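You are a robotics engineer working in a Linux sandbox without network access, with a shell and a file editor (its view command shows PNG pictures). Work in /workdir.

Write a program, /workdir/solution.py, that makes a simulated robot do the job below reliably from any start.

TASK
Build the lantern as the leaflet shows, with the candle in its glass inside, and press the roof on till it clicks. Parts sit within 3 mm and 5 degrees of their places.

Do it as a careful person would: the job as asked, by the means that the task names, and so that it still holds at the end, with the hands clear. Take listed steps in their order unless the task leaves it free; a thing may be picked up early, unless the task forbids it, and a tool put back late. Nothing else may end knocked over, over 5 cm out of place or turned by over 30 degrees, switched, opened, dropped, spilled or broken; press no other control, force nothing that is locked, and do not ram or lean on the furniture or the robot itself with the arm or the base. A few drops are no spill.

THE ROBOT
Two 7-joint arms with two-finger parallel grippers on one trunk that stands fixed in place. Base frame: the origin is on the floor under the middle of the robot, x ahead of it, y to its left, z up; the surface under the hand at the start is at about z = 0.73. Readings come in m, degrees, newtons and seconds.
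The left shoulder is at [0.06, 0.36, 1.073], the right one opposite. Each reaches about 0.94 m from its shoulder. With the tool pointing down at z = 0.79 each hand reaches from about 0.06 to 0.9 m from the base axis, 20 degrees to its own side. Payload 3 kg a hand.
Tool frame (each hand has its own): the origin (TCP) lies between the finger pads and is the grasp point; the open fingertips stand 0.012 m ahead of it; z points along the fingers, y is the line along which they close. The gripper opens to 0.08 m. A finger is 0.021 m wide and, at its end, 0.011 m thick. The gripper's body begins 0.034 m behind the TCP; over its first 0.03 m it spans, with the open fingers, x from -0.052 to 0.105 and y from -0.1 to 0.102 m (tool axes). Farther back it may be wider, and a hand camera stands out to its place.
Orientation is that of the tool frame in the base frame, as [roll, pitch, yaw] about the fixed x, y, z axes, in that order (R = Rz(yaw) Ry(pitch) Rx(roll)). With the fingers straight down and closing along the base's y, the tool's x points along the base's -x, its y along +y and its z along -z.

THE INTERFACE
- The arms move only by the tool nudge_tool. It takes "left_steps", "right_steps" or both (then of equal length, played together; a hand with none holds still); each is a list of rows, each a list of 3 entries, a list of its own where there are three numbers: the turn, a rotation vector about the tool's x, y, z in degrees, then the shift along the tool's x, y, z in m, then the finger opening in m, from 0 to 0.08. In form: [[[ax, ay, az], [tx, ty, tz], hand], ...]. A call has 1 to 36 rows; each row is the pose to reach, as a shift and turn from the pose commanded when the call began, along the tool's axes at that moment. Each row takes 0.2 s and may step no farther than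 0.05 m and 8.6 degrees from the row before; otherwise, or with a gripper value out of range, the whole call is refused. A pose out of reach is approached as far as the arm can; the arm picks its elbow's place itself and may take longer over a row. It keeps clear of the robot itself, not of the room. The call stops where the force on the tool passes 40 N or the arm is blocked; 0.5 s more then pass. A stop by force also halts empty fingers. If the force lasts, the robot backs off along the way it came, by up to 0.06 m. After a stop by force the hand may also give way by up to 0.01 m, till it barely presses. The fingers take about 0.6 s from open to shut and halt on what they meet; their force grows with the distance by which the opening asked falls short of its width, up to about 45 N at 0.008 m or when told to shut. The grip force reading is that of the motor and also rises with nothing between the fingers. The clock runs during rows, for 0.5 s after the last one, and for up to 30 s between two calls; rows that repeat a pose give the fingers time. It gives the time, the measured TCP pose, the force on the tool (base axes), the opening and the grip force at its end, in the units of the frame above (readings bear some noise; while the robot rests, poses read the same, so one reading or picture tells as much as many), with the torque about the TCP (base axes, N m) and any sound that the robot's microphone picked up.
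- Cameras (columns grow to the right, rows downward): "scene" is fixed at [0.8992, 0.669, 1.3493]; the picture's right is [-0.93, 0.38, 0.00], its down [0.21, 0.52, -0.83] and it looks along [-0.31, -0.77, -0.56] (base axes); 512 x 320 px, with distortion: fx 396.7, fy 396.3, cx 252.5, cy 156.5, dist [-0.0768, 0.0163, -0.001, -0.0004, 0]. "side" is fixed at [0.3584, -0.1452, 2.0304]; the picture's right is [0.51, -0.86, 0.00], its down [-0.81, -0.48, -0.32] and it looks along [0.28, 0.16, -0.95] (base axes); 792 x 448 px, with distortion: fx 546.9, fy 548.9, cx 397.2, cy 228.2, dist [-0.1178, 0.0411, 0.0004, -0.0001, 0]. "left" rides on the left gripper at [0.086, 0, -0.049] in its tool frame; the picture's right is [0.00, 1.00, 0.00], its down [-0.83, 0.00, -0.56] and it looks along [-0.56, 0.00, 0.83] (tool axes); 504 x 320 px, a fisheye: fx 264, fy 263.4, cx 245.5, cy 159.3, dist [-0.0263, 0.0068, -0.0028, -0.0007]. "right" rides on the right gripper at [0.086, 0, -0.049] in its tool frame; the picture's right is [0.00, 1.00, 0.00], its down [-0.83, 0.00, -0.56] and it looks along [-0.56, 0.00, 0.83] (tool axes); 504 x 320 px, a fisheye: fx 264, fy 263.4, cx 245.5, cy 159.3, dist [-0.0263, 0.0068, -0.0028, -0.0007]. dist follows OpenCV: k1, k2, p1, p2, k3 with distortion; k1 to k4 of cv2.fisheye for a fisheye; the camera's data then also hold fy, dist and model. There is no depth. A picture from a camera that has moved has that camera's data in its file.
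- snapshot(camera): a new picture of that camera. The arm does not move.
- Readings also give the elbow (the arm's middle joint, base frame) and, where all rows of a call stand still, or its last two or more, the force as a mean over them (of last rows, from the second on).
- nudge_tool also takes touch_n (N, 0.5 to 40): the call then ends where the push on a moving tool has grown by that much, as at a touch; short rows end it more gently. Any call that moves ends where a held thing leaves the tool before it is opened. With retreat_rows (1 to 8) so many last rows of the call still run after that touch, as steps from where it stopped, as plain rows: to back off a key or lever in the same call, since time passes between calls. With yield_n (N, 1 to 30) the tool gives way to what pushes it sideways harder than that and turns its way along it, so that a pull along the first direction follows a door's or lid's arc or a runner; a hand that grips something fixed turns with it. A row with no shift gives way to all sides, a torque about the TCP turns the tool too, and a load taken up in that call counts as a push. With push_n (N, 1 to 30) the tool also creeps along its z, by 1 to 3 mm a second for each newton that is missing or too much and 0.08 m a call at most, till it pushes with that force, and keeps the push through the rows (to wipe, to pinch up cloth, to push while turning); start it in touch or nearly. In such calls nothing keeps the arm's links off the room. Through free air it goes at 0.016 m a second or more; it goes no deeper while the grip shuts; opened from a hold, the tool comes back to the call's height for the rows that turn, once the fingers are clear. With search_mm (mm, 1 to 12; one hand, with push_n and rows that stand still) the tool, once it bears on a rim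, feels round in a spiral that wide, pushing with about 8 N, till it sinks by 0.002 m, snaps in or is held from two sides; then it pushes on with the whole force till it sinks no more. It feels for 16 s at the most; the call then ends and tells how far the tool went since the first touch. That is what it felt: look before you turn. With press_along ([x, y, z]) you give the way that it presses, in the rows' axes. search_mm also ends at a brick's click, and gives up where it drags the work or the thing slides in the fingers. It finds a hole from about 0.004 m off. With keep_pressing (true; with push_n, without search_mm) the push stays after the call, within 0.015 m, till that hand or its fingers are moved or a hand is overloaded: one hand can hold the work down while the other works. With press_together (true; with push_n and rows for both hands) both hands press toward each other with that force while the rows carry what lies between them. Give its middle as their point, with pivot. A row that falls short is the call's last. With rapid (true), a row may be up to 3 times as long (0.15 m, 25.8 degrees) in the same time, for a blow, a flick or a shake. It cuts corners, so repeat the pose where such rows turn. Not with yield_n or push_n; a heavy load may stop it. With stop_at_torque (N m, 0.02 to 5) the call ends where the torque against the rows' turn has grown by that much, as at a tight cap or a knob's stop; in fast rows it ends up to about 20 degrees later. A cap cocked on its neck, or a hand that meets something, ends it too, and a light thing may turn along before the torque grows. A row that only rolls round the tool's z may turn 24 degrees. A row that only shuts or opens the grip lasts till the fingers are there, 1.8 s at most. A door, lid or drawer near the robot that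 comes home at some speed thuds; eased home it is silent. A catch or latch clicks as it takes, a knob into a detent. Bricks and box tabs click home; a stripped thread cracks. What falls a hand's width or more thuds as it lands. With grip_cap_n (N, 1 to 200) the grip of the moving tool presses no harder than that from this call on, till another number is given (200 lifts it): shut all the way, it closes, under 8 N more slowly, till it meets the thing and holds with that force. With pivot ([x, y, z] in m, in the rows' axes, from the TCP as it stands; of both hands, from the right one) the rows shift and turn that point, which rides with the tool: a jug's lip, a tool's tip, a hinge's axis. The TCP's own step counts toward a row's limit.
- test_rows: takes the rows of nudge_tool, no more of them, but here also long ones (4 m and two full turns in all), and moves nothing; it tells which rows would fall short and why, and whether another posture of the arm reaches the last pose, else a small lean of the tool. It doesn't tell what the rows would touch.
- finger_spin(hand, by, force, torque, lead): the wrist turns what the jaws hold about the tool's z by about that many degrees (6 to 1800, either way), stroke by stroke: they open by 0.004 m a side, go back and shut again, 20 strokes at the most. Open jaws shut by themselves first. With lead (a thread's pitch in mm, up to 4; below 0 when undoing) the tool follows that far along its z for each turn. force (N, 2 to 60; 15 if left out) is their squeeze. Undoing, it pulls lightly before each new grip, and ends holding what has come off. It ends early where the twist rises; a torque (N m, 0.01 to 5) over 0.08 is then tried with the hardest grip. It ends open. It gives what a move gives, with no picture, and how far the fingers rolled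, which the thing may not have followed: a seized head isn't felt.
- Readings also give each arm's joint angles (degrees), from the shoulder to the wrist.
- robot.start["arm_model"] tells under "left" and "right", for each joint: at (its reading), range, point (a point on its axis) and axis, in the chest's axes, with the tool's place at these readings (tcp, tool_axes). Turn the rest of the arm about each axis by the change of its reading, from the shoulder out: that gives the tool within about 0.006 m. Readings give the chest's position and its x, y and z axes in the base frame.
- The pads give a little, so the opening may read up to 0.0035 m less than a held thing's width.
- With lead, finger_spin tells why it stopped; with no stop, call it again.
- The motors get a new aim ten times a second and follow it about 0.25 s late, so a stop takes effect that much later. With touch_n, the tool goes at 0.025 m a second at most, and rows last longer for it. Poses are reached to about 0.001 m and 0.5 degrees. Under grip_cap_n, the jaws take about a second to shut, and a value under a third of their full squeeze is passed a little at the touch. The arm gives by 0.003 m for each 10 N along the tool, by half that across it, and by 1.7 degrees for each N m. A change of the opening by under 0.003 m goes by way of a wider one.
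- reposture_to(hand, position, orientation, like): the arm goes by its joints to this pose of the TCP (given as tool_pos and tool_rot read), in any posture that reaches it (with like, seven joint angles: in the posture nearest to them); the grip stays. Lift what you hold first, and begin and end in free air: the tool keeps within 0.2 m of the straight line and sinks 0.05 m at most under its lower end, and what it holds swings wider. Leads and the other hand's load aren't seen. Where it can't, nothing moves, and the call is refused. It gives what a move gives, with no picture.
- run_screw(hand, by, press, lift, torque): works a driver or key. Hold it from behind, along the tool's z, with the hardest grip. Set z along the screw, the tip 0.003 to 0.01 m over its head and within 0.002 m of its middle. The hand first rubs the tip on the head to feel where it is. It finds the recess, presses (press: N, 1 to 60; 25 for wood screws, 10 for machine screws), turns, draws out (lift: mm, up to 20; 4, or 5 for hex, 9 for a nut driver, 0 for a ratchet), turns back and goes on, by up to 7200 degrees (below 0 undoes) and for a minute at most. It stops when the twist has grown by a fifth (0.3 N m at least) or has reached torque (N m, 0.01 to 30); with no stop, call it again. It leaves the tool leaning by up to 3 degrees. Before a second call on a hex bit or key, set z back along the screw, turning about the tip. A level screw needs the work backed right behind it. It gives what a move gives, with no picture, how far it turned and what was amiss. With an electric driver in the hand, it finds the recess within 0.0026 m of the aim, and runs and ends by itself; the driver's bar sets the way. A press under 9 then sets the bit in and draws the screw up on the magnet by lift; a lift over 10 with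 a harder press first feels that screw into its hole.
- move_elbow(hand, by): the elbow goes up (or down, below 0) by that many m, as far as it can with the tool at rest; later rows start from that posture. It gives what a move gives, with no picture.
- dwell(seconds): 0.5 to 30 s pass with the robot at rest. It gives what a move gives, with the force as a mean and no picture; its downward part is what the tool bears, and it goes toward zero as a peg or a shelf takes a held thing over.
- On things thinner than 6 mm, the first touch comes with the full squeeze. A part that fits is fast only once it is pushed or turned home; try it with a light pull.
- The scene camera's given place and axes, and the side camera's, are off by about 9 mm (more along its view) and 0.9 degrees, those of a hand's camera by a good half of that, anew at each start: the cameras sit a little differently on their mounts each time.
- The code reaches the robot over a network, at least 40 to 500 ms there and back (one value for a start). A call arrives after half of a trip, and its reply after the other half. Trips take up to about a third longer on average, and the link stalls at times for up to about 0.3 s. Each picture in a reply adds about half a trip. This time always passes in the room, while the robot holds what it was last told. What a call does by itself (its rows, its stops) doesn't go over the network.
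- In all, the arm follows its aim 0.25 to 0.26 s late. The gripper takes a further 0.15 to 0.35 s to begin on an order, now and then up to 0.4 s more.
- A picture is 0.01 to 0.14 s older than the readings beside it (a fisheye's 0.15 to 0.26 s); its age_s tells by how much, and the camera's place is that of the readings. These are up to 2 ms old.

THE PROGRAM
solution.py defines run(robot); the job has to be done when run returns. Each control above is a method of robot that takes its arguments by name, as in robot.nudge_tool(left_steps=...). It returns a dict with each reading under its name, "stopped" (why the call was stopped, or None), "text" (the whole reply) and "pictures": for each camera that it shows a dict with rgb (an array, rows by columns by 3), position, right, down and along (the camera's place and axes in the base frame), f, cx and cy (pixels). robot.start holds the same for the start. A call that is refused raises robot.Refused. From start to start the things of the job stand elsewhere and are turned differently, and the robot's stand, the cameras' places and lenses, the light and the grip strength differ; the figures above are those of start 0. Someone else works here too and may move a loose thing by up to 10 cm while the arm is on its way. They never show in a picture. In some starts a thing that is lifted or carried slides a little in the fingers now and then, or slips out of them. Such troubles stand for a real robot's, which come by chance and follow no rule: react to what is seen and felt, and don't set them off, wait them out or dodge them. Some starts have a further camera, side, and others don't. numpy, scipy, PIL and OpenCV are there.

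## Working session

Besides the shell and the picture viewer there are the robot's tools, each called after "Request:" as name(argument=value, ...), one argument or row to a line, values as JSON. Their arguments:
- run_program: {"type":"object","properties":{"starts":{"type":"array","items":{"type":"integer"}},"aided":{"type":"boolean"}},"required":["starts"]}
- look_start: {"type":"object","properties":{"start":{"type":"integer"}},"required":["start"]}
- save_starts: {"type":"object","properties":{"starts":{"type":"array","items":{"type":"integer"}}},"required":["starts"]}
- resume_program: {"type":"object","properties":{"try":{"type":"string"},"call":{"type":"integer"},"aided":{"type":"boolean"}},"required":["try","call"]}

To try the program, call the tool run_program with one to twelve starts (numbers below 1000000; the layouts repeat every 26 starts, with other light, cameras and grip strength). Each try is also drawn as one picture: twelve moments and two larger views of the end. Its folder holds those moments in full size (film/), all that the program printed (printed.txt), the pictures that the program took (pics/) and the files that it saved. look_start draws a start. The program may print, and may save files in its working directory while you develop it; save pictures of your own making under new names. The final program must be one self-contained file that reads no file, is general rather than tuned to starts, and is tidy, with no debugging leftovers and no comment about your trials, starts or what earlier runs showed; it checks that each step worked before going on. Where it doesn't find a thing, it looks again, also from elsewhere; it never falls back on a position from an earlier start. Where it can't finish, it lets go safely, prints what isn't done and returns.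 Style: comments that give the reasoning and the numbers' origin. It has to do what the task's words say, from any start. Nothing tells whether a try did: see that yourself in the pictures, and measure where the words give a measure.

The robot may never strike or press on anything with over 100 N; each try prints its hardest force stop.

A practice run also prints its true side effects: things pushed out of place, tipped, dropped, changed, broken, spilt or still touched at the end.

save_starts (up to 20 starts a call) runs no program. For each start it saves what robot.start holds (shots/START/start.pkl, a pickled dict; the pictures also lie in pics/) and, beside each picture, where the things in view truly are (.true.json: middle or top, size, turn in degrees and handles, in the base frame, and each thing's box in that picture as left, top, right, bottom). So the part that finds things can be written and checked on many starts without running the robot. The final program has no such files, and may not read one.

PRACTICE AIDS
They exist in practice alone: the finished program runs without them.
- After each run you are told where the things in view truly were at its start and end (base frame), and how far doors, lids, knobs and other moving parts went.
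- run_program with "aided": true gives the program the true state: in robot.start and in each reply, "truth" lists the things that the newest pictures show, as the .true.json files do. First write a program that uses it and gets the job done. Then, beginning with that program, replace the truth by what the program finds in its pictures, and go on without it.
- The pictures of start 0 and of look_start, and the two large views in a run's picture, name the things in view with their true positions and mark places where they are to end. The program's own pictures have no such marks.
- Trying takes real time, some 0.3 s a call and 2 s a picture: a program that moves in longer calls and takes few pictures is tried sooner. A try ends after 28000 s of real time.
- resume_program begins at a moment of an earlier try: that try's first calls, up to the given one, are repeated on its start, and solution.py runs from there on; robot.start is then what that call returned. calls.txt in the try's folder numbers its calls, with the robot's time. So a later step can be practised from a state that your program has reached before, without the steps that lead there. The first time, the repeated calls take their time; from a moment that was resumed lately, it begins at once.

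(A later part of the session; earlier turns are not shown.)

View /workdir/v/all_scene_0.png

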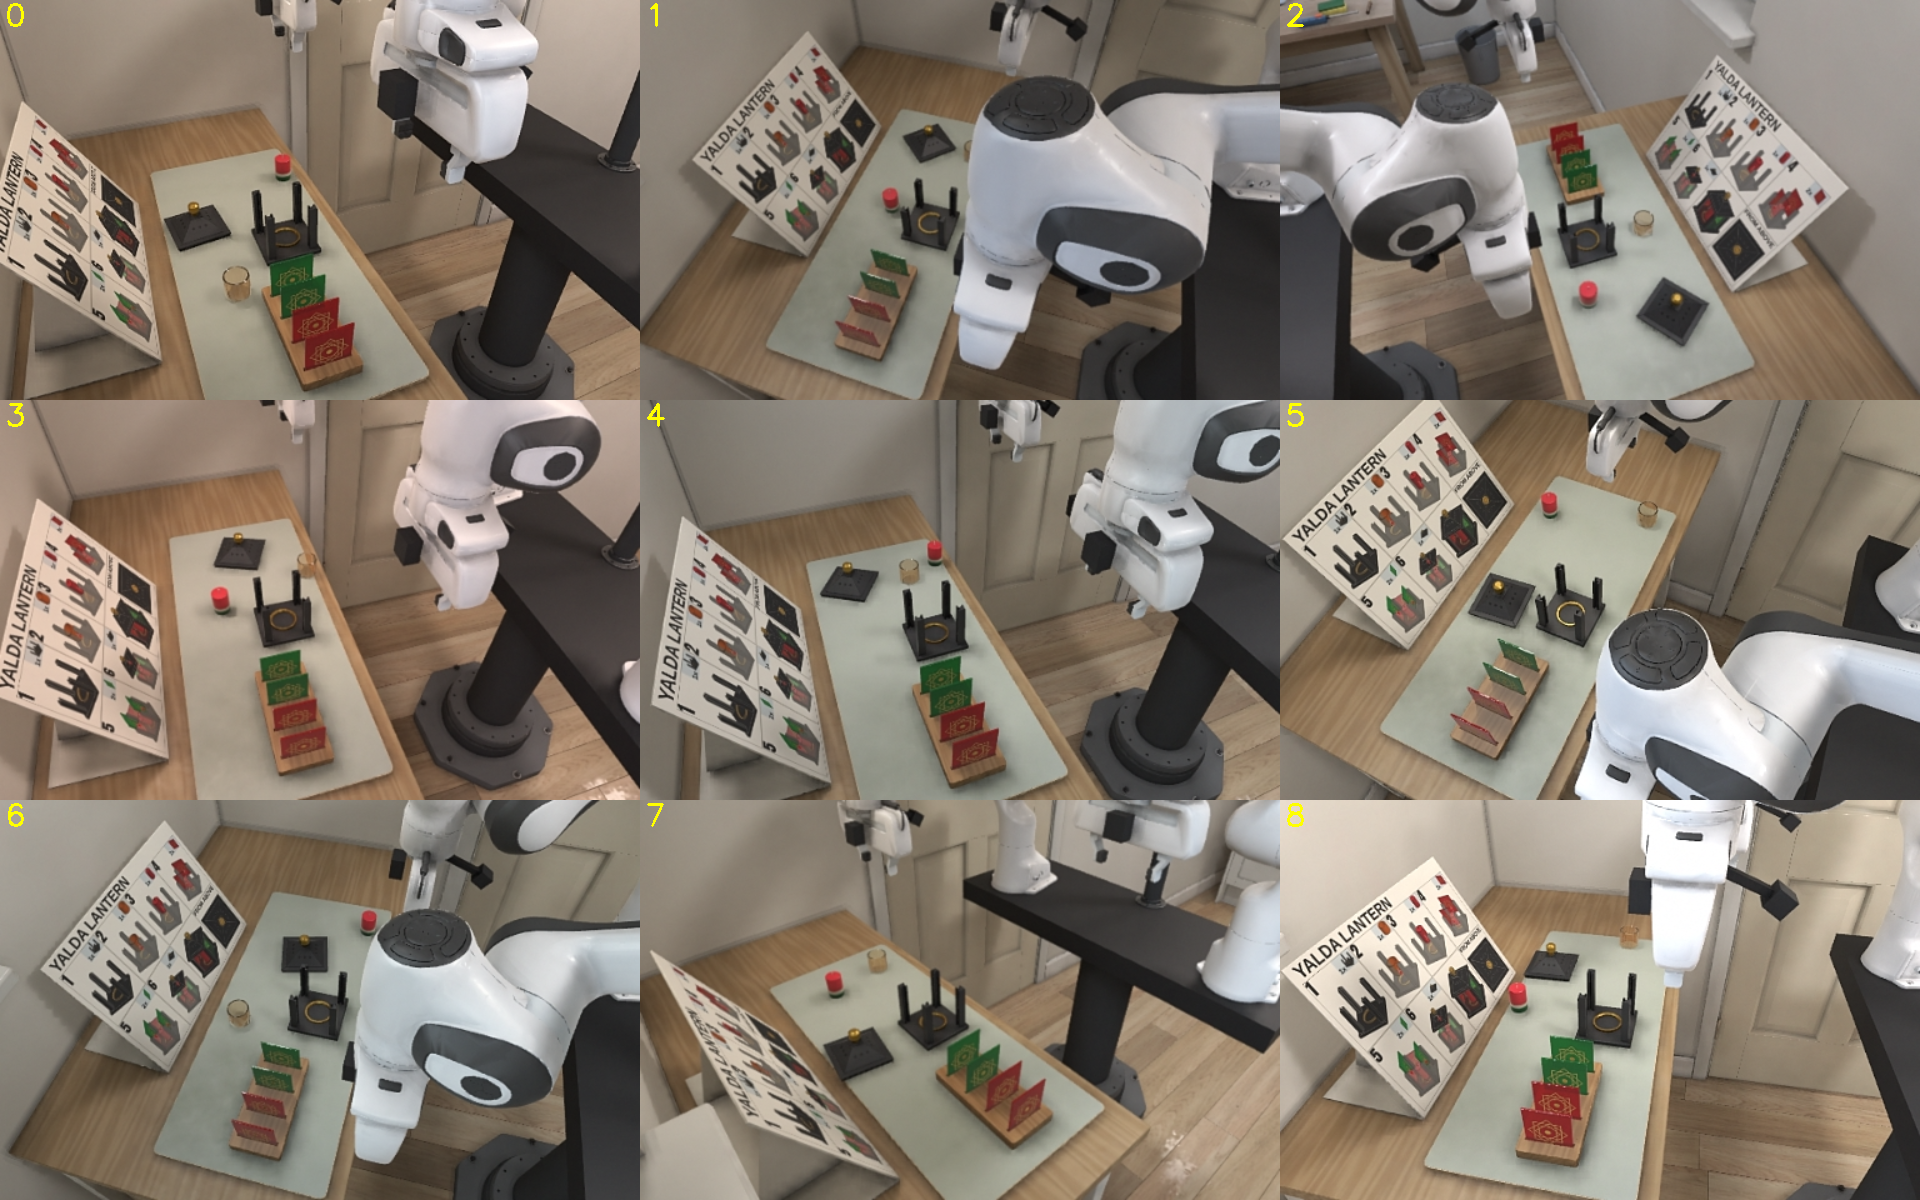

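View /workdir/v/all_right_0.png

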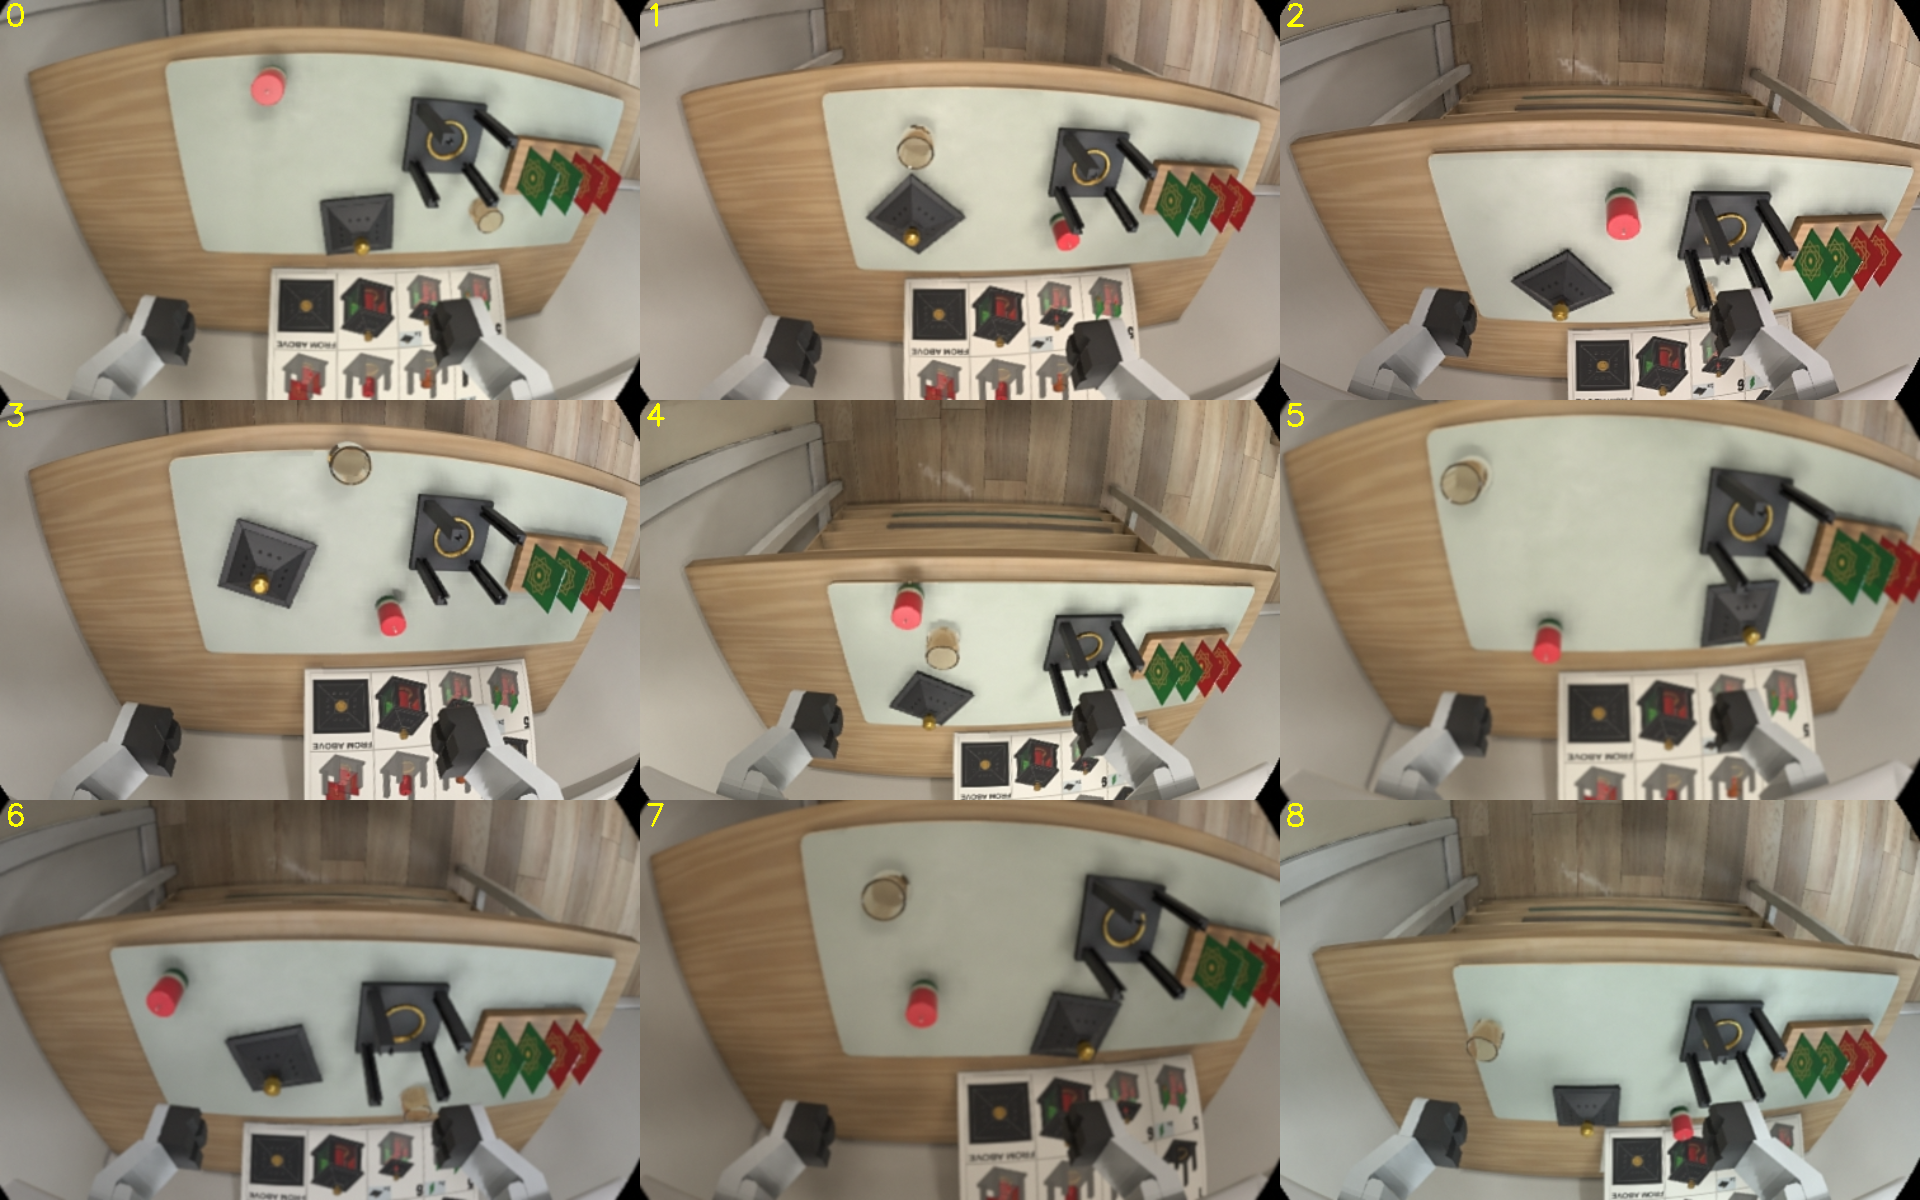

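View /workdir/v/all_side_2.png

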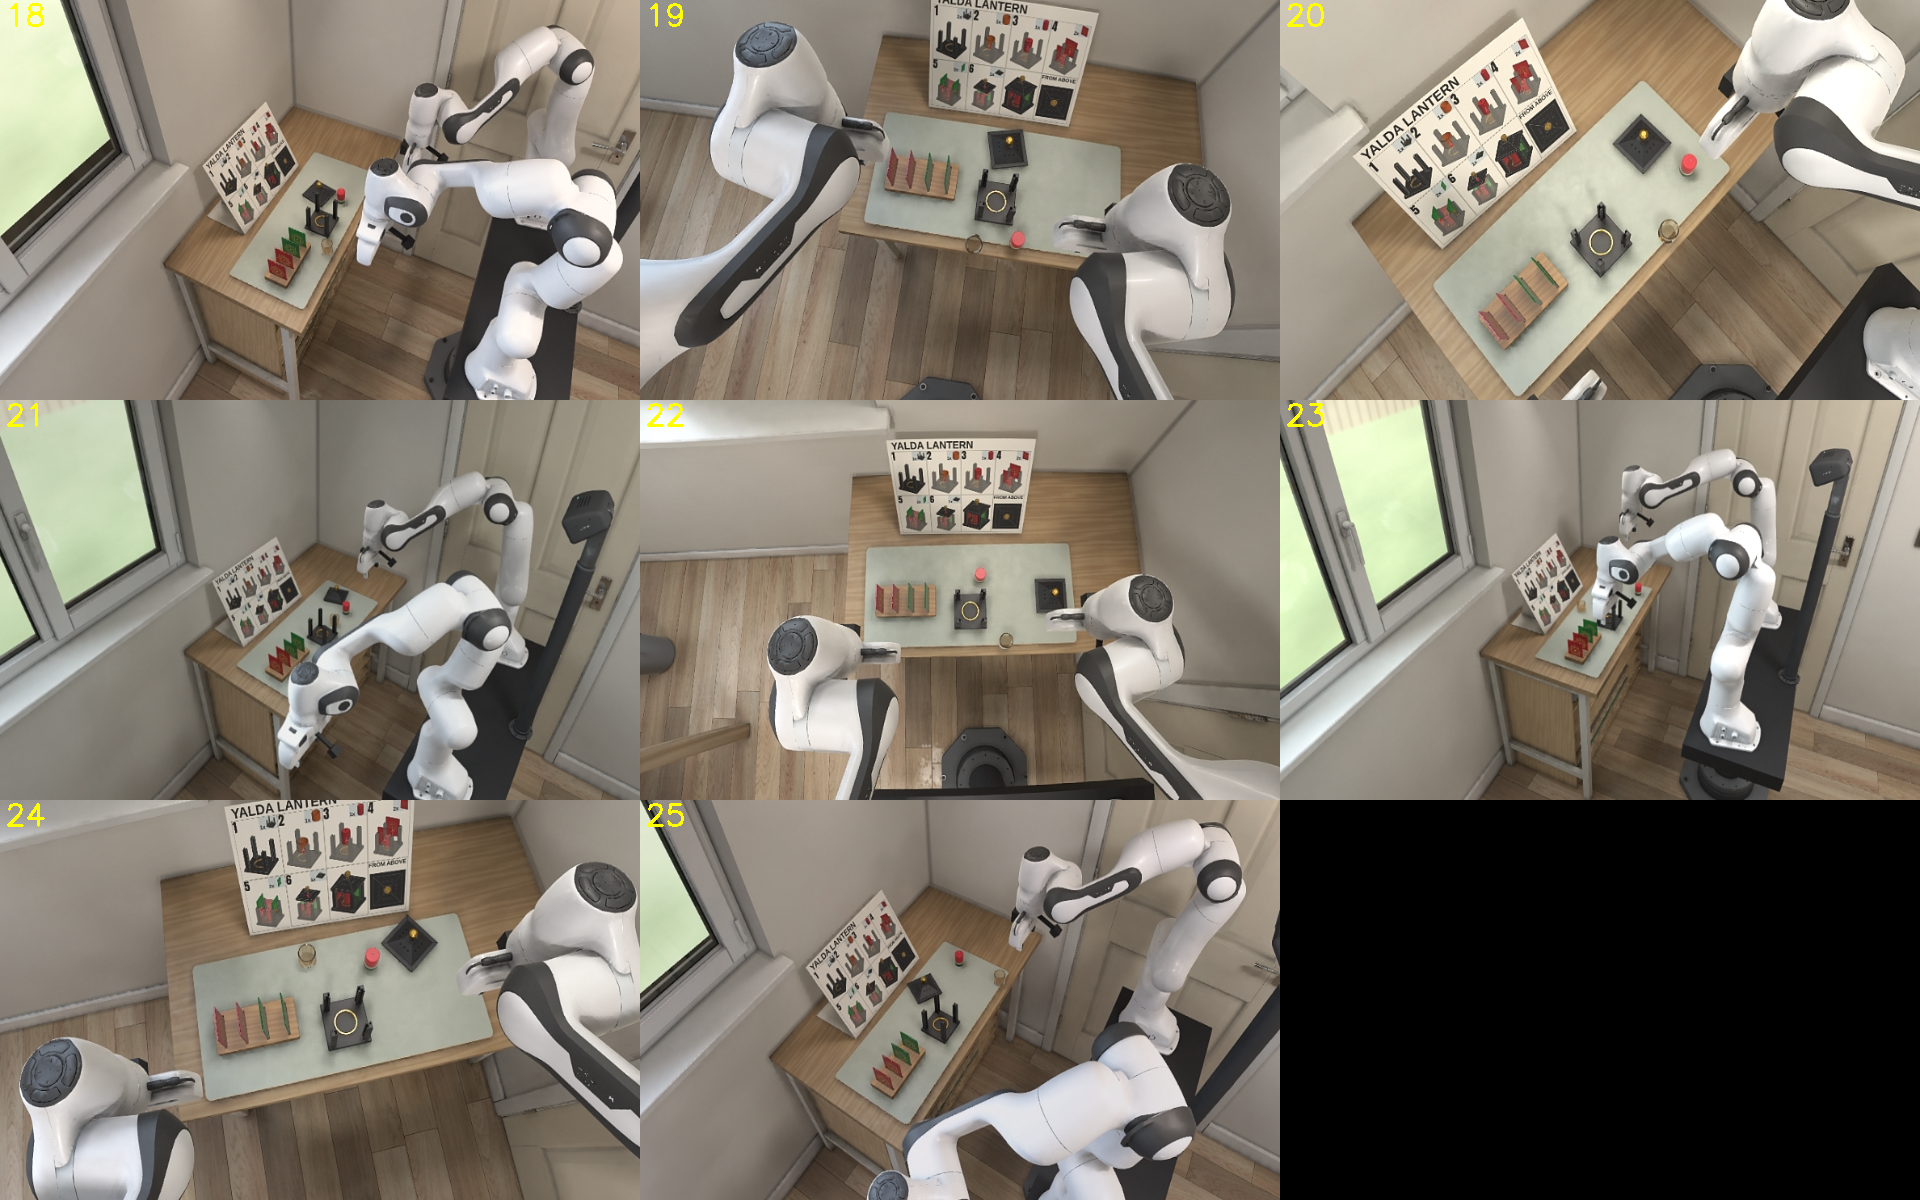

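```bash
cd /workdir; cat > base.py <<'E'
import numpy as np, cv2, pickle, math
from scipy.spatial.transform import Rotation as Rot

DOWN = np.diag([-1.0, 1.0, -1.0])
def Rz(d): return Rot.from_euler('z', d, degrees=True).as_matrix()
def Ry(d): return Rot.from_euler('y', d, degrees=True).as_matrix()
def Rx(d): return Rot.from_euler('x', d, degrees=True).as_matrix()
def down(yaw=0, lean=0):
    return Rz(yaw) @ Ry(-lean) @ DOWN

class Arm:
    def __init__(s, robot, side):
        s.robot, s.side = robot, side
        s.read(robot.start); s.p, s.R = s.mp.copy(), s.mR.copy(); s.open = s.width if s.width < 0.079 else 0.08
    def read(s, r):
        s.r = r
        s.mp = np.array(r[s.side+'_tool_pos'], float)
        s.mR = Rot.from_euler('xyz', r[s.side+'_tool_rot'], degrees=True).as_matrix()
        s.F = np.array(r[s.side+'_contact_force'], float)
        s.width = r[s.side+'_grip_width']
    def rows(s, way, step=0.04, turn=7.5):
        out = []; p0, R0, o0 = s.p, s.R, s.open
        for p, R, o in way:
            p = p0 if p is None else np.array(p, float); R = R0 if R is None else R; o = o0 if o is None else o
            rv = Rot.from_matrix(R0.T @ R).as_rotvec()
            n = max(1, int(math.ceil(max(np.linalg.norm(p-p0)/step, np.degrees(np.linalg.norm(rv))/turn))))
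            for i in range(1, n+1):
                out.append((p0+(p-p0)*i/n, R0 @ Rot.from_rotvec(rv*i/n).as_matrix(), o))
            p0, R0, o0 = p, R, o
        return out
    def rel(s, ch):
        return [[[float(v) for v in np.degrees(Rot.from_matrix(s.R.T @ R).as_rotvec())], [float(v) for v in s.R.T @ (p-s.p)], float(o)] for p, R, o in ch]
    def go(s, p=None, R=None, o=None, way=None, step=0.04, turn=7.5, hold=0, **kw):
        rows = s.rows(way or [(p, R, o)], step, turn)
        rows += [rows[-1]]*hold
        while rows:
            ch, rows = rows[:36], rows[36:]
            r = s.robot.nudge_tool(**{s.side+'_steps': s.rel(ch)}, **kw)
            s.read(r)
            s.p, s.R, s.open = ch[-1]
            if r['stopped']:
                s.p, s.R = s.mp.copy(), s.mR.copy()
                break
        print(s.side, 't', r['t'], 'cmd', np.round(s.p, 4), 'err mm', np.round((s.mp-s.p)*1000, 1), 'deg', np.round(np.degrees(Rot.from_matrix(s.mR @ s.R.T).as_rotvec()), 2), 'F', s.F, 'T', r[s.side+'_torque'], 'w', s.width, 'gf', r[s.side+'_grasp_force'], 'J', r[s.side+'_joint angles'], 'STOP', r['stopped'], 'pics', list(r.get('pictures', {})))
        return r
    def snap(s):
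        r = s.robot.snapshot(camera=s.side)
        return r['pictures'][s.side]

def truth(robot):
    return robot.start['truth']
E
cat base.py > solution.py; cat >> solution.py <<'E'

def run(robot):
    print(robot.start.get('truth'))
    R = Arm(robot, 'right'); L = Arm(robot, 'left')
    log = []
    def shot(a, name):
        p = a.snap(); log.append((name, p, a.mp.copy(), a.mR.copy()))
    r = L.go([0.5, 0.45, 1.1])
    print(r['text']); print({k: v for k, v in r.items() if k not in ('text', 'pictures')})
    R.go([0.80, -0.03, 1.02], down(0, 25)); shot(R, 'leaf')
    for y in (-0.15, -0.03, 0.09):
        R.go([0.90, y, 0.98], down(0, 30)); shot(R, 'leaf')
    for y in (0.09, -0.03, -0.15):
        R.go([0.88, y, 0.89], down(0, 30)); shot(R, 'leaf')
    R.go([0.70, -0.02, 0.95], down(0, 0)); shot(R, 'frame')
    R.go([0.68, -0.02, 0.90], down(0, 0)); shot(R, 'frame')
    R.go([0.68, -0.02, 0.865], down(0, 0)); shot(R, 'frame')
    R.go([0.73, -0.02, 0.87], down(0, 0)); shot(R, 'frame')
    R.go([0.765, -0.02, 0.87], down(0, 0)); shot(R, 'frame')
    R.go([0.72, -0.02, 0.88], down(0, -25)); shot(R, 'frame')
    R.go([0.68, -0.02, 0.88], down(45, 0)); shot(R, 'frame')
    R.go([0.68, -0.02, 0.88], down(90, 0)); shot(R, 'frame')
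    R.go([0.715, 0.117, 0.88], down(90, 0)); shot(R, 'pane')
    R.go([0.715, 0.117, 0.88], down(0, 0)); shot(R, 'pane')
    R.go([0.796, 0.071, 0.87], down(0, 0)); shot(R, 'glass')
    R.go([0.827, -0.123, 0.88], down(0, 0)); shot(R, 'roof')
    R.go([0.827, -0.123, 0.83], down(0, 0)); shot(R, 'roof')
    R.go([0.80, -0.123, 0.83], down(0, 20)); shot(R, 'roof')
    R.go([0.75, -0.2, 0.92], down(0, 0))
    R.go([0.611, -0.236, 0.83], down(0, 0)); shot(R, 'candle')
    R.go([0.58, -0.236, 0.83], down(0, 20)); shot(R, 'candle')
    R.go([0.58, -0.236, 0.95], down(0, 0))
    pickle.dump(log, open('log.pkl', 'wb'))
E
```

```text
(no output)
```

Request:
run_program(
  starts=[0],
  aided=true,
)

```text
start 0: the program ran to its end; ended at 51 s after 49 calls; force stops 0; side effects: none; picture: runs/003_start0/film.png
truly, at the start (base frame, m): amber votive glass middle [0.796, 0.071, 0.759], turned -148.0 degrees; striped votive candle middle [0.611, -0.236, 0.77], turned 78.0 degrees; lantern pane middle [0.715, 0.267, 0.783], turned 0.0 degrees; lantern pane middle [0.715, 0.167, 0.783], turned 0.0 degrees; lantern pane middle [0.715, 0.217, 0.783], turned 0.0 degrees; lantern pane middle [0.715, 0.117, 0.783], turned 0.0 degrees; lantern roof middle [0.827, -0.123, 0.77], turned -173.0 degrees; lantern frame middle [0.68, -0.02, 0.79], turned -90.0 degrees; lantern board middle [0.735, -0.02, 0.743], turned -90.0 degrees
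truly, at the end (base frame, m): amber votive glass middle [0.796, 0.071, 0.759], turned -148.0 degrees; striped votive candle middle [0.611, -0.236, 0.77], turned 78.0 degrees; lantern pane middle [0.715, 0.267, 0.783], turned 0.0 degrees; lantern pane middle [0.715, 0.167, 0.783], turned 0.0 degrees; lantern pane middle [0.715, 0.217, 0.783], turned 0.0 degrees; lantern pane middle [0.715, 0.117, 0.783], turned 0.0 degrees; lantern roof middle [0.827, -0.123, 0.77], turned -173.0 degrees; lantern frame middle [0.68, -0.02, 0.79], turned -90.0 degrees
8] err mm [  -3.3 -136.7    0. ] deg [ 0.07 -0.07 -0.1 ] F [-0.5 -0.4 -0.1] T [-0.04, 0.03, -0.02] w 0.0799 gf 0.0 J [-2.9, 33.2, 23.3, 104.2, -17.4, 46.1, -15.7] STOP None pics []
right t 30.7 cmd [ 0.68 -0.02  0.88] err mm [  -3.3 -137.1    0. ] deg [-0.1  0.1  0.1] F [-1.1 -0.2  0.7] T [0.0, 0.0, -0.02] w 0.0799 gf 0.0 J [-10.8, 35.8, 32.3, 103.5, -24.9, 48.1, -56.5] STOP None pics []
right t 33.3 cmd [0.715 0.117 0.88 ] err mm [  -4.  -138.8    0.6] deg [-0.1  0.1 -0.2] F [ 0.8 -0.2 -0.6] T [-0.01, -0.01, 0.02] w 0.0799 gf 0.0 J [5.8, 49.8, 30.0, 78.2, -26.4, 59.1, -49.3] STOP None pics []
right t 37.7 cmd [0.715 0.117 0.88 ] err mm [  -3.6 -136.9    0.2] deg [ 0.1 -0.1  0.2] F [ 0.1 -0.7 -1.1] T [-0.02, -0.02, 0.02] w 0.0799 gf 0.0 J [16.2, 46.5, 15.3, 78.9, -13.3, 56.2, 34.1] STOP None pics []
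right t 39.3 cmd [0.796 0.071 0.87 ] err mm [  -4.6 -137.8    1.7] deg [0.2 0.  0.3] F [ 0.2  0.9 -0.1] T [-0.04, -0.02, 0.03] w 0.0799 gf 0.1 J [14.7, 61.0, 13.4, 53.3, -12.5, 66.7, 26.0] STOP None pics []
right t 41.3 cmd [ 0.827 -0.123  0.88 ] err mm [  -4.4 -136.5    0.9] deg [ 0.3 -0.1  0.3] F [-0.2  0.1 -0.1] T [-0.03, 0.0, -0.01] w 0.0799 gf 0.0 J [0.0, 54.1, 11.9, 64.4, -10.5, 62.3, 11.6] STOP None pics []
right t 42.7 cmd [ 0.827 -0.123  0.83 ] err mm [  -4.7 -136.8    1.9] deg [ 0.1 -0.1  0.2] F [-1.1 -0.2  0.4] T [0.03, 0.01, 0.03] w 0.0799 gf 0.1 J [0.5, 58.3, 11.1, 64.1, -10.9, 58.4, 11.9] STOP None pics []
right t 44.5 cmd [ 0.8   -0.123  0.83 ] err mm [  -4.4 -136.6    0.4] deg [ 0.09 -0.   -0.07] F [ 0.4 -0.1 -0.1] T [0.01, -0.02, 0.02] w 0.0799 gf 0.1 J [0.9, 45.3, 7.1, 94.9, -19.0, 21.0, 21.7] STOP None pics []
right t 46.3 cmd [ 0.75 -0.2   0.92] err mm [  -4.6 -135.4    0.8] deg [0.2 0.1 0.2] F [ 0.3  0.1 -0.5] T [0.01, -0.02, 0.04] w 0.0799 gf 0.0 J [-9.8, 33.9, 14.0, 93.8, -9.5, 53.6, 7.3] STOP None pics []
right t 48.0 cmd [ 0.611 -0.236  0.83 ] err mm [  -2.4 -136.5    1.1] deg [ 0.1 -0.2  0.1] F [-0.6  0.5  0.2] T [0.01, -0.01, -0.01] w 0.0799 gf 0.0 J [-14.4, 23.6, 12.4, 127.4, -9.8, 29.7, 5.4] STOP None pics []
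right t 49.6 cmd [ 0.58  -0.236  0.83 ] err mm [-3.300e+00 -1.375e+02 -1.000e-01] deg [-0.19 -0.1   0.03] F [0.  0.2 0.1] T [0.01, 0.01, 0.01] w 0.0799 gf 0.0 J [-5.4, 19.7, 0.4, 144.8, -17.7, -4.7, 12.8] STOP None pics []
right t 51.2 cmd [ 0.58  -0.236  0.95 ] err mm [  -3.1 -134.9    1.5] deg [ 0. -0. -0.] F [ 0.3  0.  -1.1] T [-0.02, 0.05, 0.03] w 0.0799 gf 0.0 J [-21.8, 4.5, 20.7, 132.5, -2.4, 43.2, 0.5] STOP None pics []
```

```bash
cd /workdir; ls runs/003_start0 runs/003_start0/pics | head -80; cut -c1-260 runs/003_start0/printed.txt | head -50; head -c 1500 runs/003_start0/calls.txt
```

```text
runs/003_start0:
calls.txt
film
film.png
log.pkl
pics
printed.txt
solution.py

runs/003_start0/pics:
000_left.json
000_left.png
000_right.json
000_right.png
000_scene.json
000_scene.png
000_side.json
000_side.png
003_right.json
003_right.png
006_right.json
006_right.png
008_right.json
008_right.png
010_right.json
010_right.png
012_right.json
012_right.png
015_right.json
015_right.png
017_right.json
017_right.png
020_right.json
020_right.png
022_right.json
022_right.png
024_right.json
024_right.png
026_right.json
026_right.png
029_right.json
029_right.png
031_right.json
031_right.png
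033_right.json
033_right.png
036_right.json
036_right.png
038_right.json
038_right.png
041_right.json
041_right.png
043_right.json
043_right.png
045_right.json
045_right.png
047_right.json
047_right.png
050_right.json
050_right.png
053_right.json
053_right.png
056_right.json
056_right.png
[{'name': 'amber votive glass', 'centre': [0.796, 0.071, 0.759], 'size': [0.044, 0.044, 0.04], 'yaw': -148.0, 'tilt': 0, 'foot_top_z': [0.739, 0.779]}, {'name': 'striped votive candle', 'centre': [0.611, -0.236, 0.77], 'size': [0.034, 0.034, 0.061], 'yaw': 78.
left t 2.6 cmd [0.5  0.45 1.1 ] err mm [ 1.1  0.2 -1.2] deg [0. 0. 0.] F [-0.2 -0.5 -0.5] T [0.03, 0.0, 0.02] w 0.0801 gf 0.0 J [-4.9, -18.2, -6.1, 133.9, -2.1, 64.2, -9.8] STOP None pics []
t: 2.6
left_tool_pos: [0.5011, 0.4502, 1.0988]
left_tool_rot: [-180.0, 0.0, -180.0]
left_contact_force: [-0.2, -0.5, -0.5]
left_torque: [0.03, 0.0, 0.02]
left_grip_width: 0.0801
left_grasp_force: 0.0
left_joint angles: [-4.9, -18.2, -6.1, 133.9, -2.1, 64.2, -9.8]
left_elbow: [0.0422, 0.3659, 1.3972]
right_tool_pos: [0.6086, -0.1893, 1.0722]
right_tool_rot: [-180.0, 0.0, -180.0]
right_contact_force: [0.4, -0.2, 0.5]
right_torque: [0.0, 0.03, -0.01]
right_grip_width: 0.0799
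right_grasp_force: 0.0
right_joint angles: [12.6, 4.5, 4.8, 112.7, -0.4, 62.8, 17.6]
right_elbow: [0.1615, -0.3311, 1.3809]
left joints allow a turn about the tool's z of: [240.0, -130.0]
chest position: [0.0, -0.0, 1.073]
chest axes: [[1.0, 0.0001, -0.0001], [-0.0001, 1.0, 0.0], [0.0001, 0.0, 1.0]]
{'stopped': None, 't': 2.6, 'left_tool_pos': [0.5011, 0.4502, 1.0988], 'left_tool_rot': [-180.0, 0.0, -180.0], 'left_contact_force': [-0.2, -0.5, -0.5], 'left_torque': [0.03, 0.0, 0.02], 'left_grip_width': 0.0801, 'left_grasp_force': 0.0, 'left_joint angles': 
right t 4.7 cmd [ 0.8  -0.03  1.02] err mm [ 0.9 -2.1 -0.8] deg [-0.   0.3  0. ] F [0.4 0.  0.4] T [0.04, 0.01, 0.0] w 0.0799 gf 0.0 J [23.9, 40.3, 2.0, 74.1, -16.8, 44.1, 35.0] STOP None pics []
right t 6.7 cmd [ 0.9  -0.15  0.98] err mm [-2.  -0.9  0.2] deg [0.09 0.1  0.25] F [-0.4 -0.2  0.1] T [-0.01, -0.01, -0.04] w 0.0799 gf 0.2 J [13.4, 53.1, 2.3, 60.4, -14.1, 38.0, 23.0] STOP None pics []
right t 8.5 cmd [ 0.9  -0.03  0.98] err mm [ -3.8 -20.9   0.7] deg [0.09 0.2  0.05] F [1.6 1.  0.2] T [-0.01, -0.03, 0.01] w 0.0799 gf 0.0 J [21.9, 71.7, 0.2, 26.4, -13.3, 54.6, 27.0] STOP None pics []
right t 9.7 cmd [0.9  0.09 0.98] err mm [  -4.5 -138.8    1.3] deg [0.09 0.1  0.05] F [-0.4  1.2  0.3] T [-0.04, -0.02, -0.02] w 0.0799 gf 0.1 J [22.4, 71.0, -0.7, 27.7, -12.6, 54.0, 27.2] STOP None pics []
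right t 11.4 cmd [0.88 0.09 0.89] err mm [  -5.1 -135.3    0.6] deg [ 0.09 -0.    0.05] F [ 0.4 -0.3  1.4] T [-0.01, 0.03, 0.01] w 0.0799 gf 0.1 J [21.4, 64.7, 1.5, 52.2, -20.2, 36.6, 35.1] STOP None pics []
right t 13.0 cmd [ 0.88 -0.03  0.89] err mm [  -3.  -136.9   -0.4] deg [0.17 0.1  0.2 ] F [-0.3  0.3  0.7] T [-0.04, 0.0, -0.01] w 0.0799 gf 0.1 J [10.2, 54.6, 4.5, 71.5, -21.6, 26.0, 28.8] STOP None pics []
right t 15.3 cmd [ 0.88 -0.15  0.89] err mm [  -1.3 -137.2   -1.3] deg [0.09 0.2  0.05] F [-0.3  0.1 -0.5] T [0.03, 0.01, 0.01] w 0.0799 gf 0.0 J [-1.3, 51.0, 7.8, 79.1, -19.3, 21.3, 18.1] STOP None pics []
right t 18.3 cmd [ 0.7  -0.02  0.95] err mm [  -3.1 -138.5    0.2] deg [ 0.1  0.1 -0. ] F [0.4 0.  0.8] T [-0.01, -0.01, 0.02] w 0.0799 gf 0.2 J [3.9, 28.7, 15.7, 97.7, -9.0, 54.9, 23.0] STOP None pics []
right t 20.5 cmd [ 0.68 -0.02  0.9 ] err mm [  -4.5 -136.7    0.6] deg [-0.   0.1 -0. ] F [ 0.7 -0.2 -0.2] T [0.03, -0.01, 0.02] w 0.0799 gf 0.0 J [2.8, 29.8, 17.1, 104.3, -11.3, 47.6, 25.4] STOP None pics []
right t 21.8 cmd [ 0.68  -0.02   0.865] err mm [  -4.5 -137.3    0.3] deg [-0.   0.1 -0. ] F [ 0.6 -0.7  0.5] T [0.07, 0.0, 0.05] w 0.0799 gf 0.0 J [3.5, 33.3, 16.0, 104.6, -12.5, 44.0, 26.0] STOP None pics []
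right t 23.2 cmd [ 0.73 -0.02  0.87] err mm [-4.100e+00 -1.363e+02  1.000e-01] deg [ 0.   0.3 -0. ] F [-0.5  0.8 -0.1] T [-0.02, 0.0, 0.03] w 0.0799 gf 0.1 J [4.5, 40.5, 15.0, 91.0, -12.5, 50.4, 24.1] STOP None pics []
right t 24.4 cmd [ 0.765 -0.02   0.87 ] err mm [  -4.6 -134.4    0.3] deg [ 0.1  0.3 -0. ] F [-0.1 -0.4 -0.2] T [-0.05, -0.01, -0.03] w 0.0799 gf 0.1 J [5.5, 46.6, 14.4, 80.1, -12.5, 55.2, 22.7] STOP None pics []
right t 26.2 cmd [ 0.72 -0.02  0.88] err mm [  -3.8 -136.5    0.4] deg [ 0.27 -0.3   0.07] F [0.5 0.2 0.1] T [-0.02, -0.04, 0.0] w 0.0799 gf 0.2 J [5.8, 55.8, 16.3, 59.9, -5.9, 89.3, 19.2] STOP None pics []
right t 28.6 cmd [ 0.68 -0.02  0.88] err mm [  -3.3 -136.7    0. ] deg [ 0.07 -0.07 -0.1 ] F [-0.5 -0.4 -0.1] T [-0.04, 0.03, -0.02] w 0.0799 gf 0.0 J [-2.9, 33.2, 23.3, 104.2, -17.4, 46.1, -15.7] STOP None pics []
right t 30.7 cmd [ 0.68 -0.02  0.88] err mm [  -3.3 -137.1    0. ] deg [-0.1  0.1  0.1] F [-1.1 -0.2  0.7] T [0.0, 0.0, -0.02] w 0.0799 gf 0.0 J [-10.8, 35.8, 32.3, 103.5, -24.9, 48.1, -56.5] STOP None pics []
right t 33.3 cmd [0.715 0.117 0.88 ] err mm [  -4.  -138.8    0.6] deg [-0.1  0.1 -0.2] F [ 0.8 -0.2 -0.6] T [-0.01, -0.01, 0.02] w 0.0799 gf 0.0 J [5.8, 49.8, 30.0, 78.2, -26.4, 59.1, -49.3] STOP None pics []
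right t 37.7 cmd [0.715 0.117 0.88 ] err mm [  -3.6 -136.9    0.2] deg [ 0.1 -0.1  0.2] F [ 0.1 -0.7 -1.1] T [-0.02, -0.02, 0.02] w 0.0799 gf 0.0 J [16.2, 46.5, 15.3, 78.9, -13.3, 56.2, 34.1] STOP None pics []
right t 39.3 cmd [0.796 0.071 0.87 ] err mm [  -4.6 -137.8    1.7] deg [0.2 0.  0.3] F [ 0.2  0.9 -0.1] T [-0.04, -0.02, 0.03] w 0.0799 gf 0.1 J [14.7, 61.0, 13.4, 53.3, -12.5, 66.7, 26.0] STOP None pics []
right t 41.3 cmd [ 0.827 -0.123  0.88 ] err mm [  -4.4 -136.5    0.9] deg [ 0.3 -0.1  0.3] F [-0.2  0.1 -0.1] T [-0.03, 0.0, -0.01] w 0.0799 gf 0.0 J [0.0, 54.1, 11.9, 64.4, -10.5, 62.3, 11.6] STOP None pics []
right t 42.7 cmd [ 0.827 -0.123  0.83 ] err mm [  -4.7 -136.8    1.9] deg [ 0.1 -0.1  0.2] F [-1.1 -0.2  0.4] T [0.03, 0.01, 0.03] w 0.0799 gf 0.1 J [0.5, 58.3, 11.1, 64.1, -10.9, 58.4, 11.9] STOP None pics []
right t 44.5 cmd [ 0.8   -0.123  0.83 ] err mm [  -4.4 -136.6    0.4] deg [ 0.09 -0.   -0.07] F [ 0.4 -0.1 -0.1] T [0.01, -0.02, 0.02] w 0.0799 gf 0.1 J [0.9, 45.3, 7.1, 94.9, -19.0, 21.0, 21.7] STOP None pics []
right t 46.3 cmd [ 0.75 -0.2   0.92] err mm [  -4.6 -135.4    0.8] deg [0.2 0.1 0.2] F [ 0.3  0.1 -0.5] T [0.01, -0.02, 0.04] w 0.0799 gf 0.0 J [-9.8, 33.9, 14.0, 93.8, -9.5, 53.6, 7.3] STOP None pics []
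right t 48.0 cmd [ 0.611 -0.236  0.83 ] err mm [  -2.4 -136.5    1.1] deg [ 0.1 -0.2  0.1] F [-0.6  0.5  0.2] T [0.01, -0.01, -0.01] w 0.0799 gf 0.0 J [-14.4, 23.6, 12.4, 127.4, -9.8, 29.7, 5.4] STOP None pics []
right t 49.6 cmd [ 0.58  -0.236  0.83 ] err mm [-3.300e+00 -1.375e+02 -1.000e-01] deg [-0.19 -0.1   0.03] F [0.  0.2 0.1] T [0.01, 0.01, 0.01] w 0.0799 gf 0.0 J [-5.4, 19.7, 0.4, 144.8, -17.7, -4.7, 12.8] STOP None pics []
right t 51.2 cmd [ 0.58  -0.236  0.95 ] err mm [  -3.1 -134.9    1.5] deg [ 0. -0. -0.] F [ 0.3  0.  -1.1] T [-0.02, 0.05, 0.03] w 0.0799 gf 0.0 J [-21.8, 4.5, 20.7, 132.5, -2.4, 43.2, 0.5] STOP None pics []
1 2.6 s nudge_tool
2 4.7 s nudge_tool
3 4.9 s snapshot
4 6.7 s nudge_tool
5 6.9 s snapshot
6 8.5 s nudge_tool
7 8.7 s snapshot
8 9.7 s nudge_tool
9 9.9 s snapshot
10 11.4 s nudge_tool
11 11.6 s snapshot
12 13.0 s nudge_tool
13 13.2 s snapshot
14 15.3 s nudge_tool
15 15.5 s snapshot
16 18.3 s nudge_tool
17 18.5 s snapshot
18 20.5 s nudge_tool
19 20.6 s snapshot
20 21.8 s nudge_tool
21 22.0 s snapshot
22 23.2 s nudge_tool
23 23.4 s snapshot
24 24.4 s nudge_tool
25 24.6 s snapshot
26 26.2 s nudge_tool
27 26.4 s snapshot
28 28.6 s nudge_tool
29 28.7 s snapshot
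30 30.7 s nudge_tool
31 30.9 s snapshot
32 33.3 s nudge_tool
33 33.5 s snapshot
34 37.7 s nudge_tool
35 37.9 s snapshot
36 39.3 s nudge_tool
37 39.5 s snapshot
38 41.3 s nudge_tool
39 41.5 s snapshot
40 42.7 s nudge_tool
41 42.9 s snapshot
42 44.5 s nudge_tool
43 44.7 s snapshot
44 46.3 s nudge_tool
45 48.0 s nudge_tool
46 48.2 s snapshot
47 49.6 s nudge_tool
48 49.8 s snapshot
49 51.2 s nudge_tool
```

View /workdir/runs/003_start0/film.png

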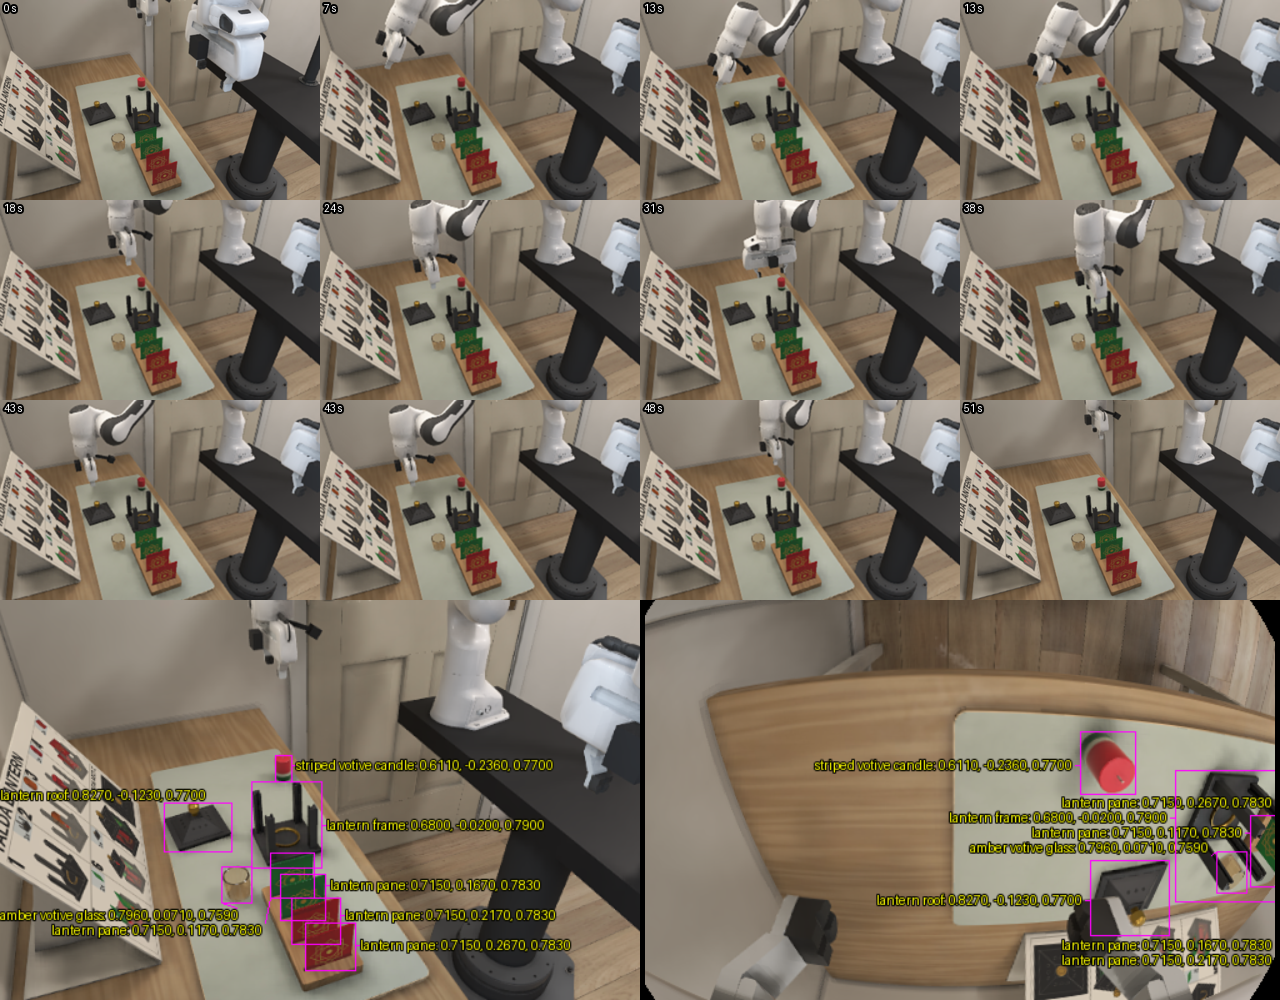

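```bash
cd /workdir; python3 - <<'E'
s=open('base.py').read()
s=s.replace("""            if r['stopped']:
""","""            if r['stopped'] or np.linalg.norm(s.mp-s.p) > 0.006:
                print('RESYNC', np.round((s.mp-s.p)*1000, 1), [l for l in r['text'].split('\\n') if not l.startswith(('left_', 'right_', 'chest'))])
""")
open('base.py','w').write(s)
E
cat base.py > solution.py; cat >> solution.py <<'E'

def run(robot):
    R = Arm(robot, 'right'); L = Arm(robot, 'left')
    log = []
    def shot(a, name):
        p = a.snap(); log.append((name, p, a.mp.copy(), a.mR.copy()))
    r = L.go([0.5, 0.45, 1.1])
    R.go([0.80, -0.03, 1.02], down(0, 25)); shot(R, 'leaf')
    for y in (-0.15, -0.05):
        R.go([0.90, y, 0.96], down(0, 35)); shot(R, 'leaf')
    for y in (-0.03, -0.15):
        R.go([0.90, y, 0.87], down(0, 35)); shot(R, 'leaf')
    R.go([0.70, -0.02, 0.95], down(0, 0)); shot(R, 'frame')
    R.go([0.68, -0.02, 0.90], down(0, 0)); shot(R, 'frame')
    R.go([0.68, -0.02, 0.865], down(0, 0)); shot(R, 'frame')
    R.go([0.73, -0.02, 0.87], down(0, 0)); shot(R, 'frame')
    R.go([0.765, -0.02, 0.87], down(0, 0)); shot(R, 'frame')
    R.go([0.70, -0.02, 0.88], down(0, -20)); shot(R, 'frame')
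    R.go([0.68, -0.02, 0.88], down(45, 0)); shot(R, 'frame')
    R.go([0.68, -0.02, 0.88], down(90, 0)); shot(R, 'frame')
    R.go([0.827, -0.123, 0.88], down(0, 0)); shot(R, 'roof')
    R.go([0.827, -0.123, 0.83], down(0, 0)); shot(R, 'roof')
    R.go([0.80, -0.123, 0.83], down(0, 20)); shot(R, 'roof')
    R.go([0.75, -0.2, 0.92], down(0, 0))
    R.go([0.611, -0.236, 0.83], down(0, 0)); shot(R, 'candle')
    R.go([0.58, -0.236, 0.83], down(0, 20)); shot(R, 'candle')
    R.go([0.5, -0.4, 1.05], down(0, 0))
    L.go([0.715, 0.117, 0.95], down(0, 0))
    L.go([0.715, 0.117, 0.86], down(0, 0)); shot(L, 'pane')
    L.go([0.715, 0.267, 0.88], down(-90, 0)); shot(L, 'pane')
    L.go([0.715, 0.267, 0.86], down(-45, 0)); shot(L, 'pane')
    L.go([0.796, 0.071, 0.88], down(0, 0)); shot(L, 'glass')
    L.go([0.82, 0.071, 0.88], down(0, 0)); shot(L, 'glass')
    for y, z in ((0.09, 0.96), (0.0, 0.96), (0.09, 0.87)):
        L.go([0.90, y, z], down(0, 35)); shot(L, 'leaf')
    L.go([0.7, 0.2, 1.0], down(0, 0))
    pickle.dump(log, open('log.pkl', 'wb'))
E
cat > sheet.py <<'E'
import sys,pickle,cv2,numpy as np
def sheet(ims,out,cols=2,sc=1.9):
    ims=[cv2.resize(i,None,fx=sc,fy=sc,interpolation=cv2.INTER_CUBIC) for i in ims]
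    while len(ims)%cols: ims.append(np.zeros_like(ims[0]))
    cv2.imwrite(out,np.vstack([np.hstack(ims[i:i+cols]) for i in range(0,len(ims),cols)]))
if __name__=='__main__':
    log=pickle.load(open(sys.argv[1],'rb'))
    for n in sorted(set(l[0] for l in log)):
        ims=[l[1]['rgb'][:,:,::-1].copy() for l in log if l[0]==n]
        if n=='leaf': ims=[i[::-1,::-1].copy() for i in ims]
        for k in range(0,len(ims),4): sheet(ims[k:k+4],f'v/{n}{k//4}.png')
E
```

```text
(no output)
```

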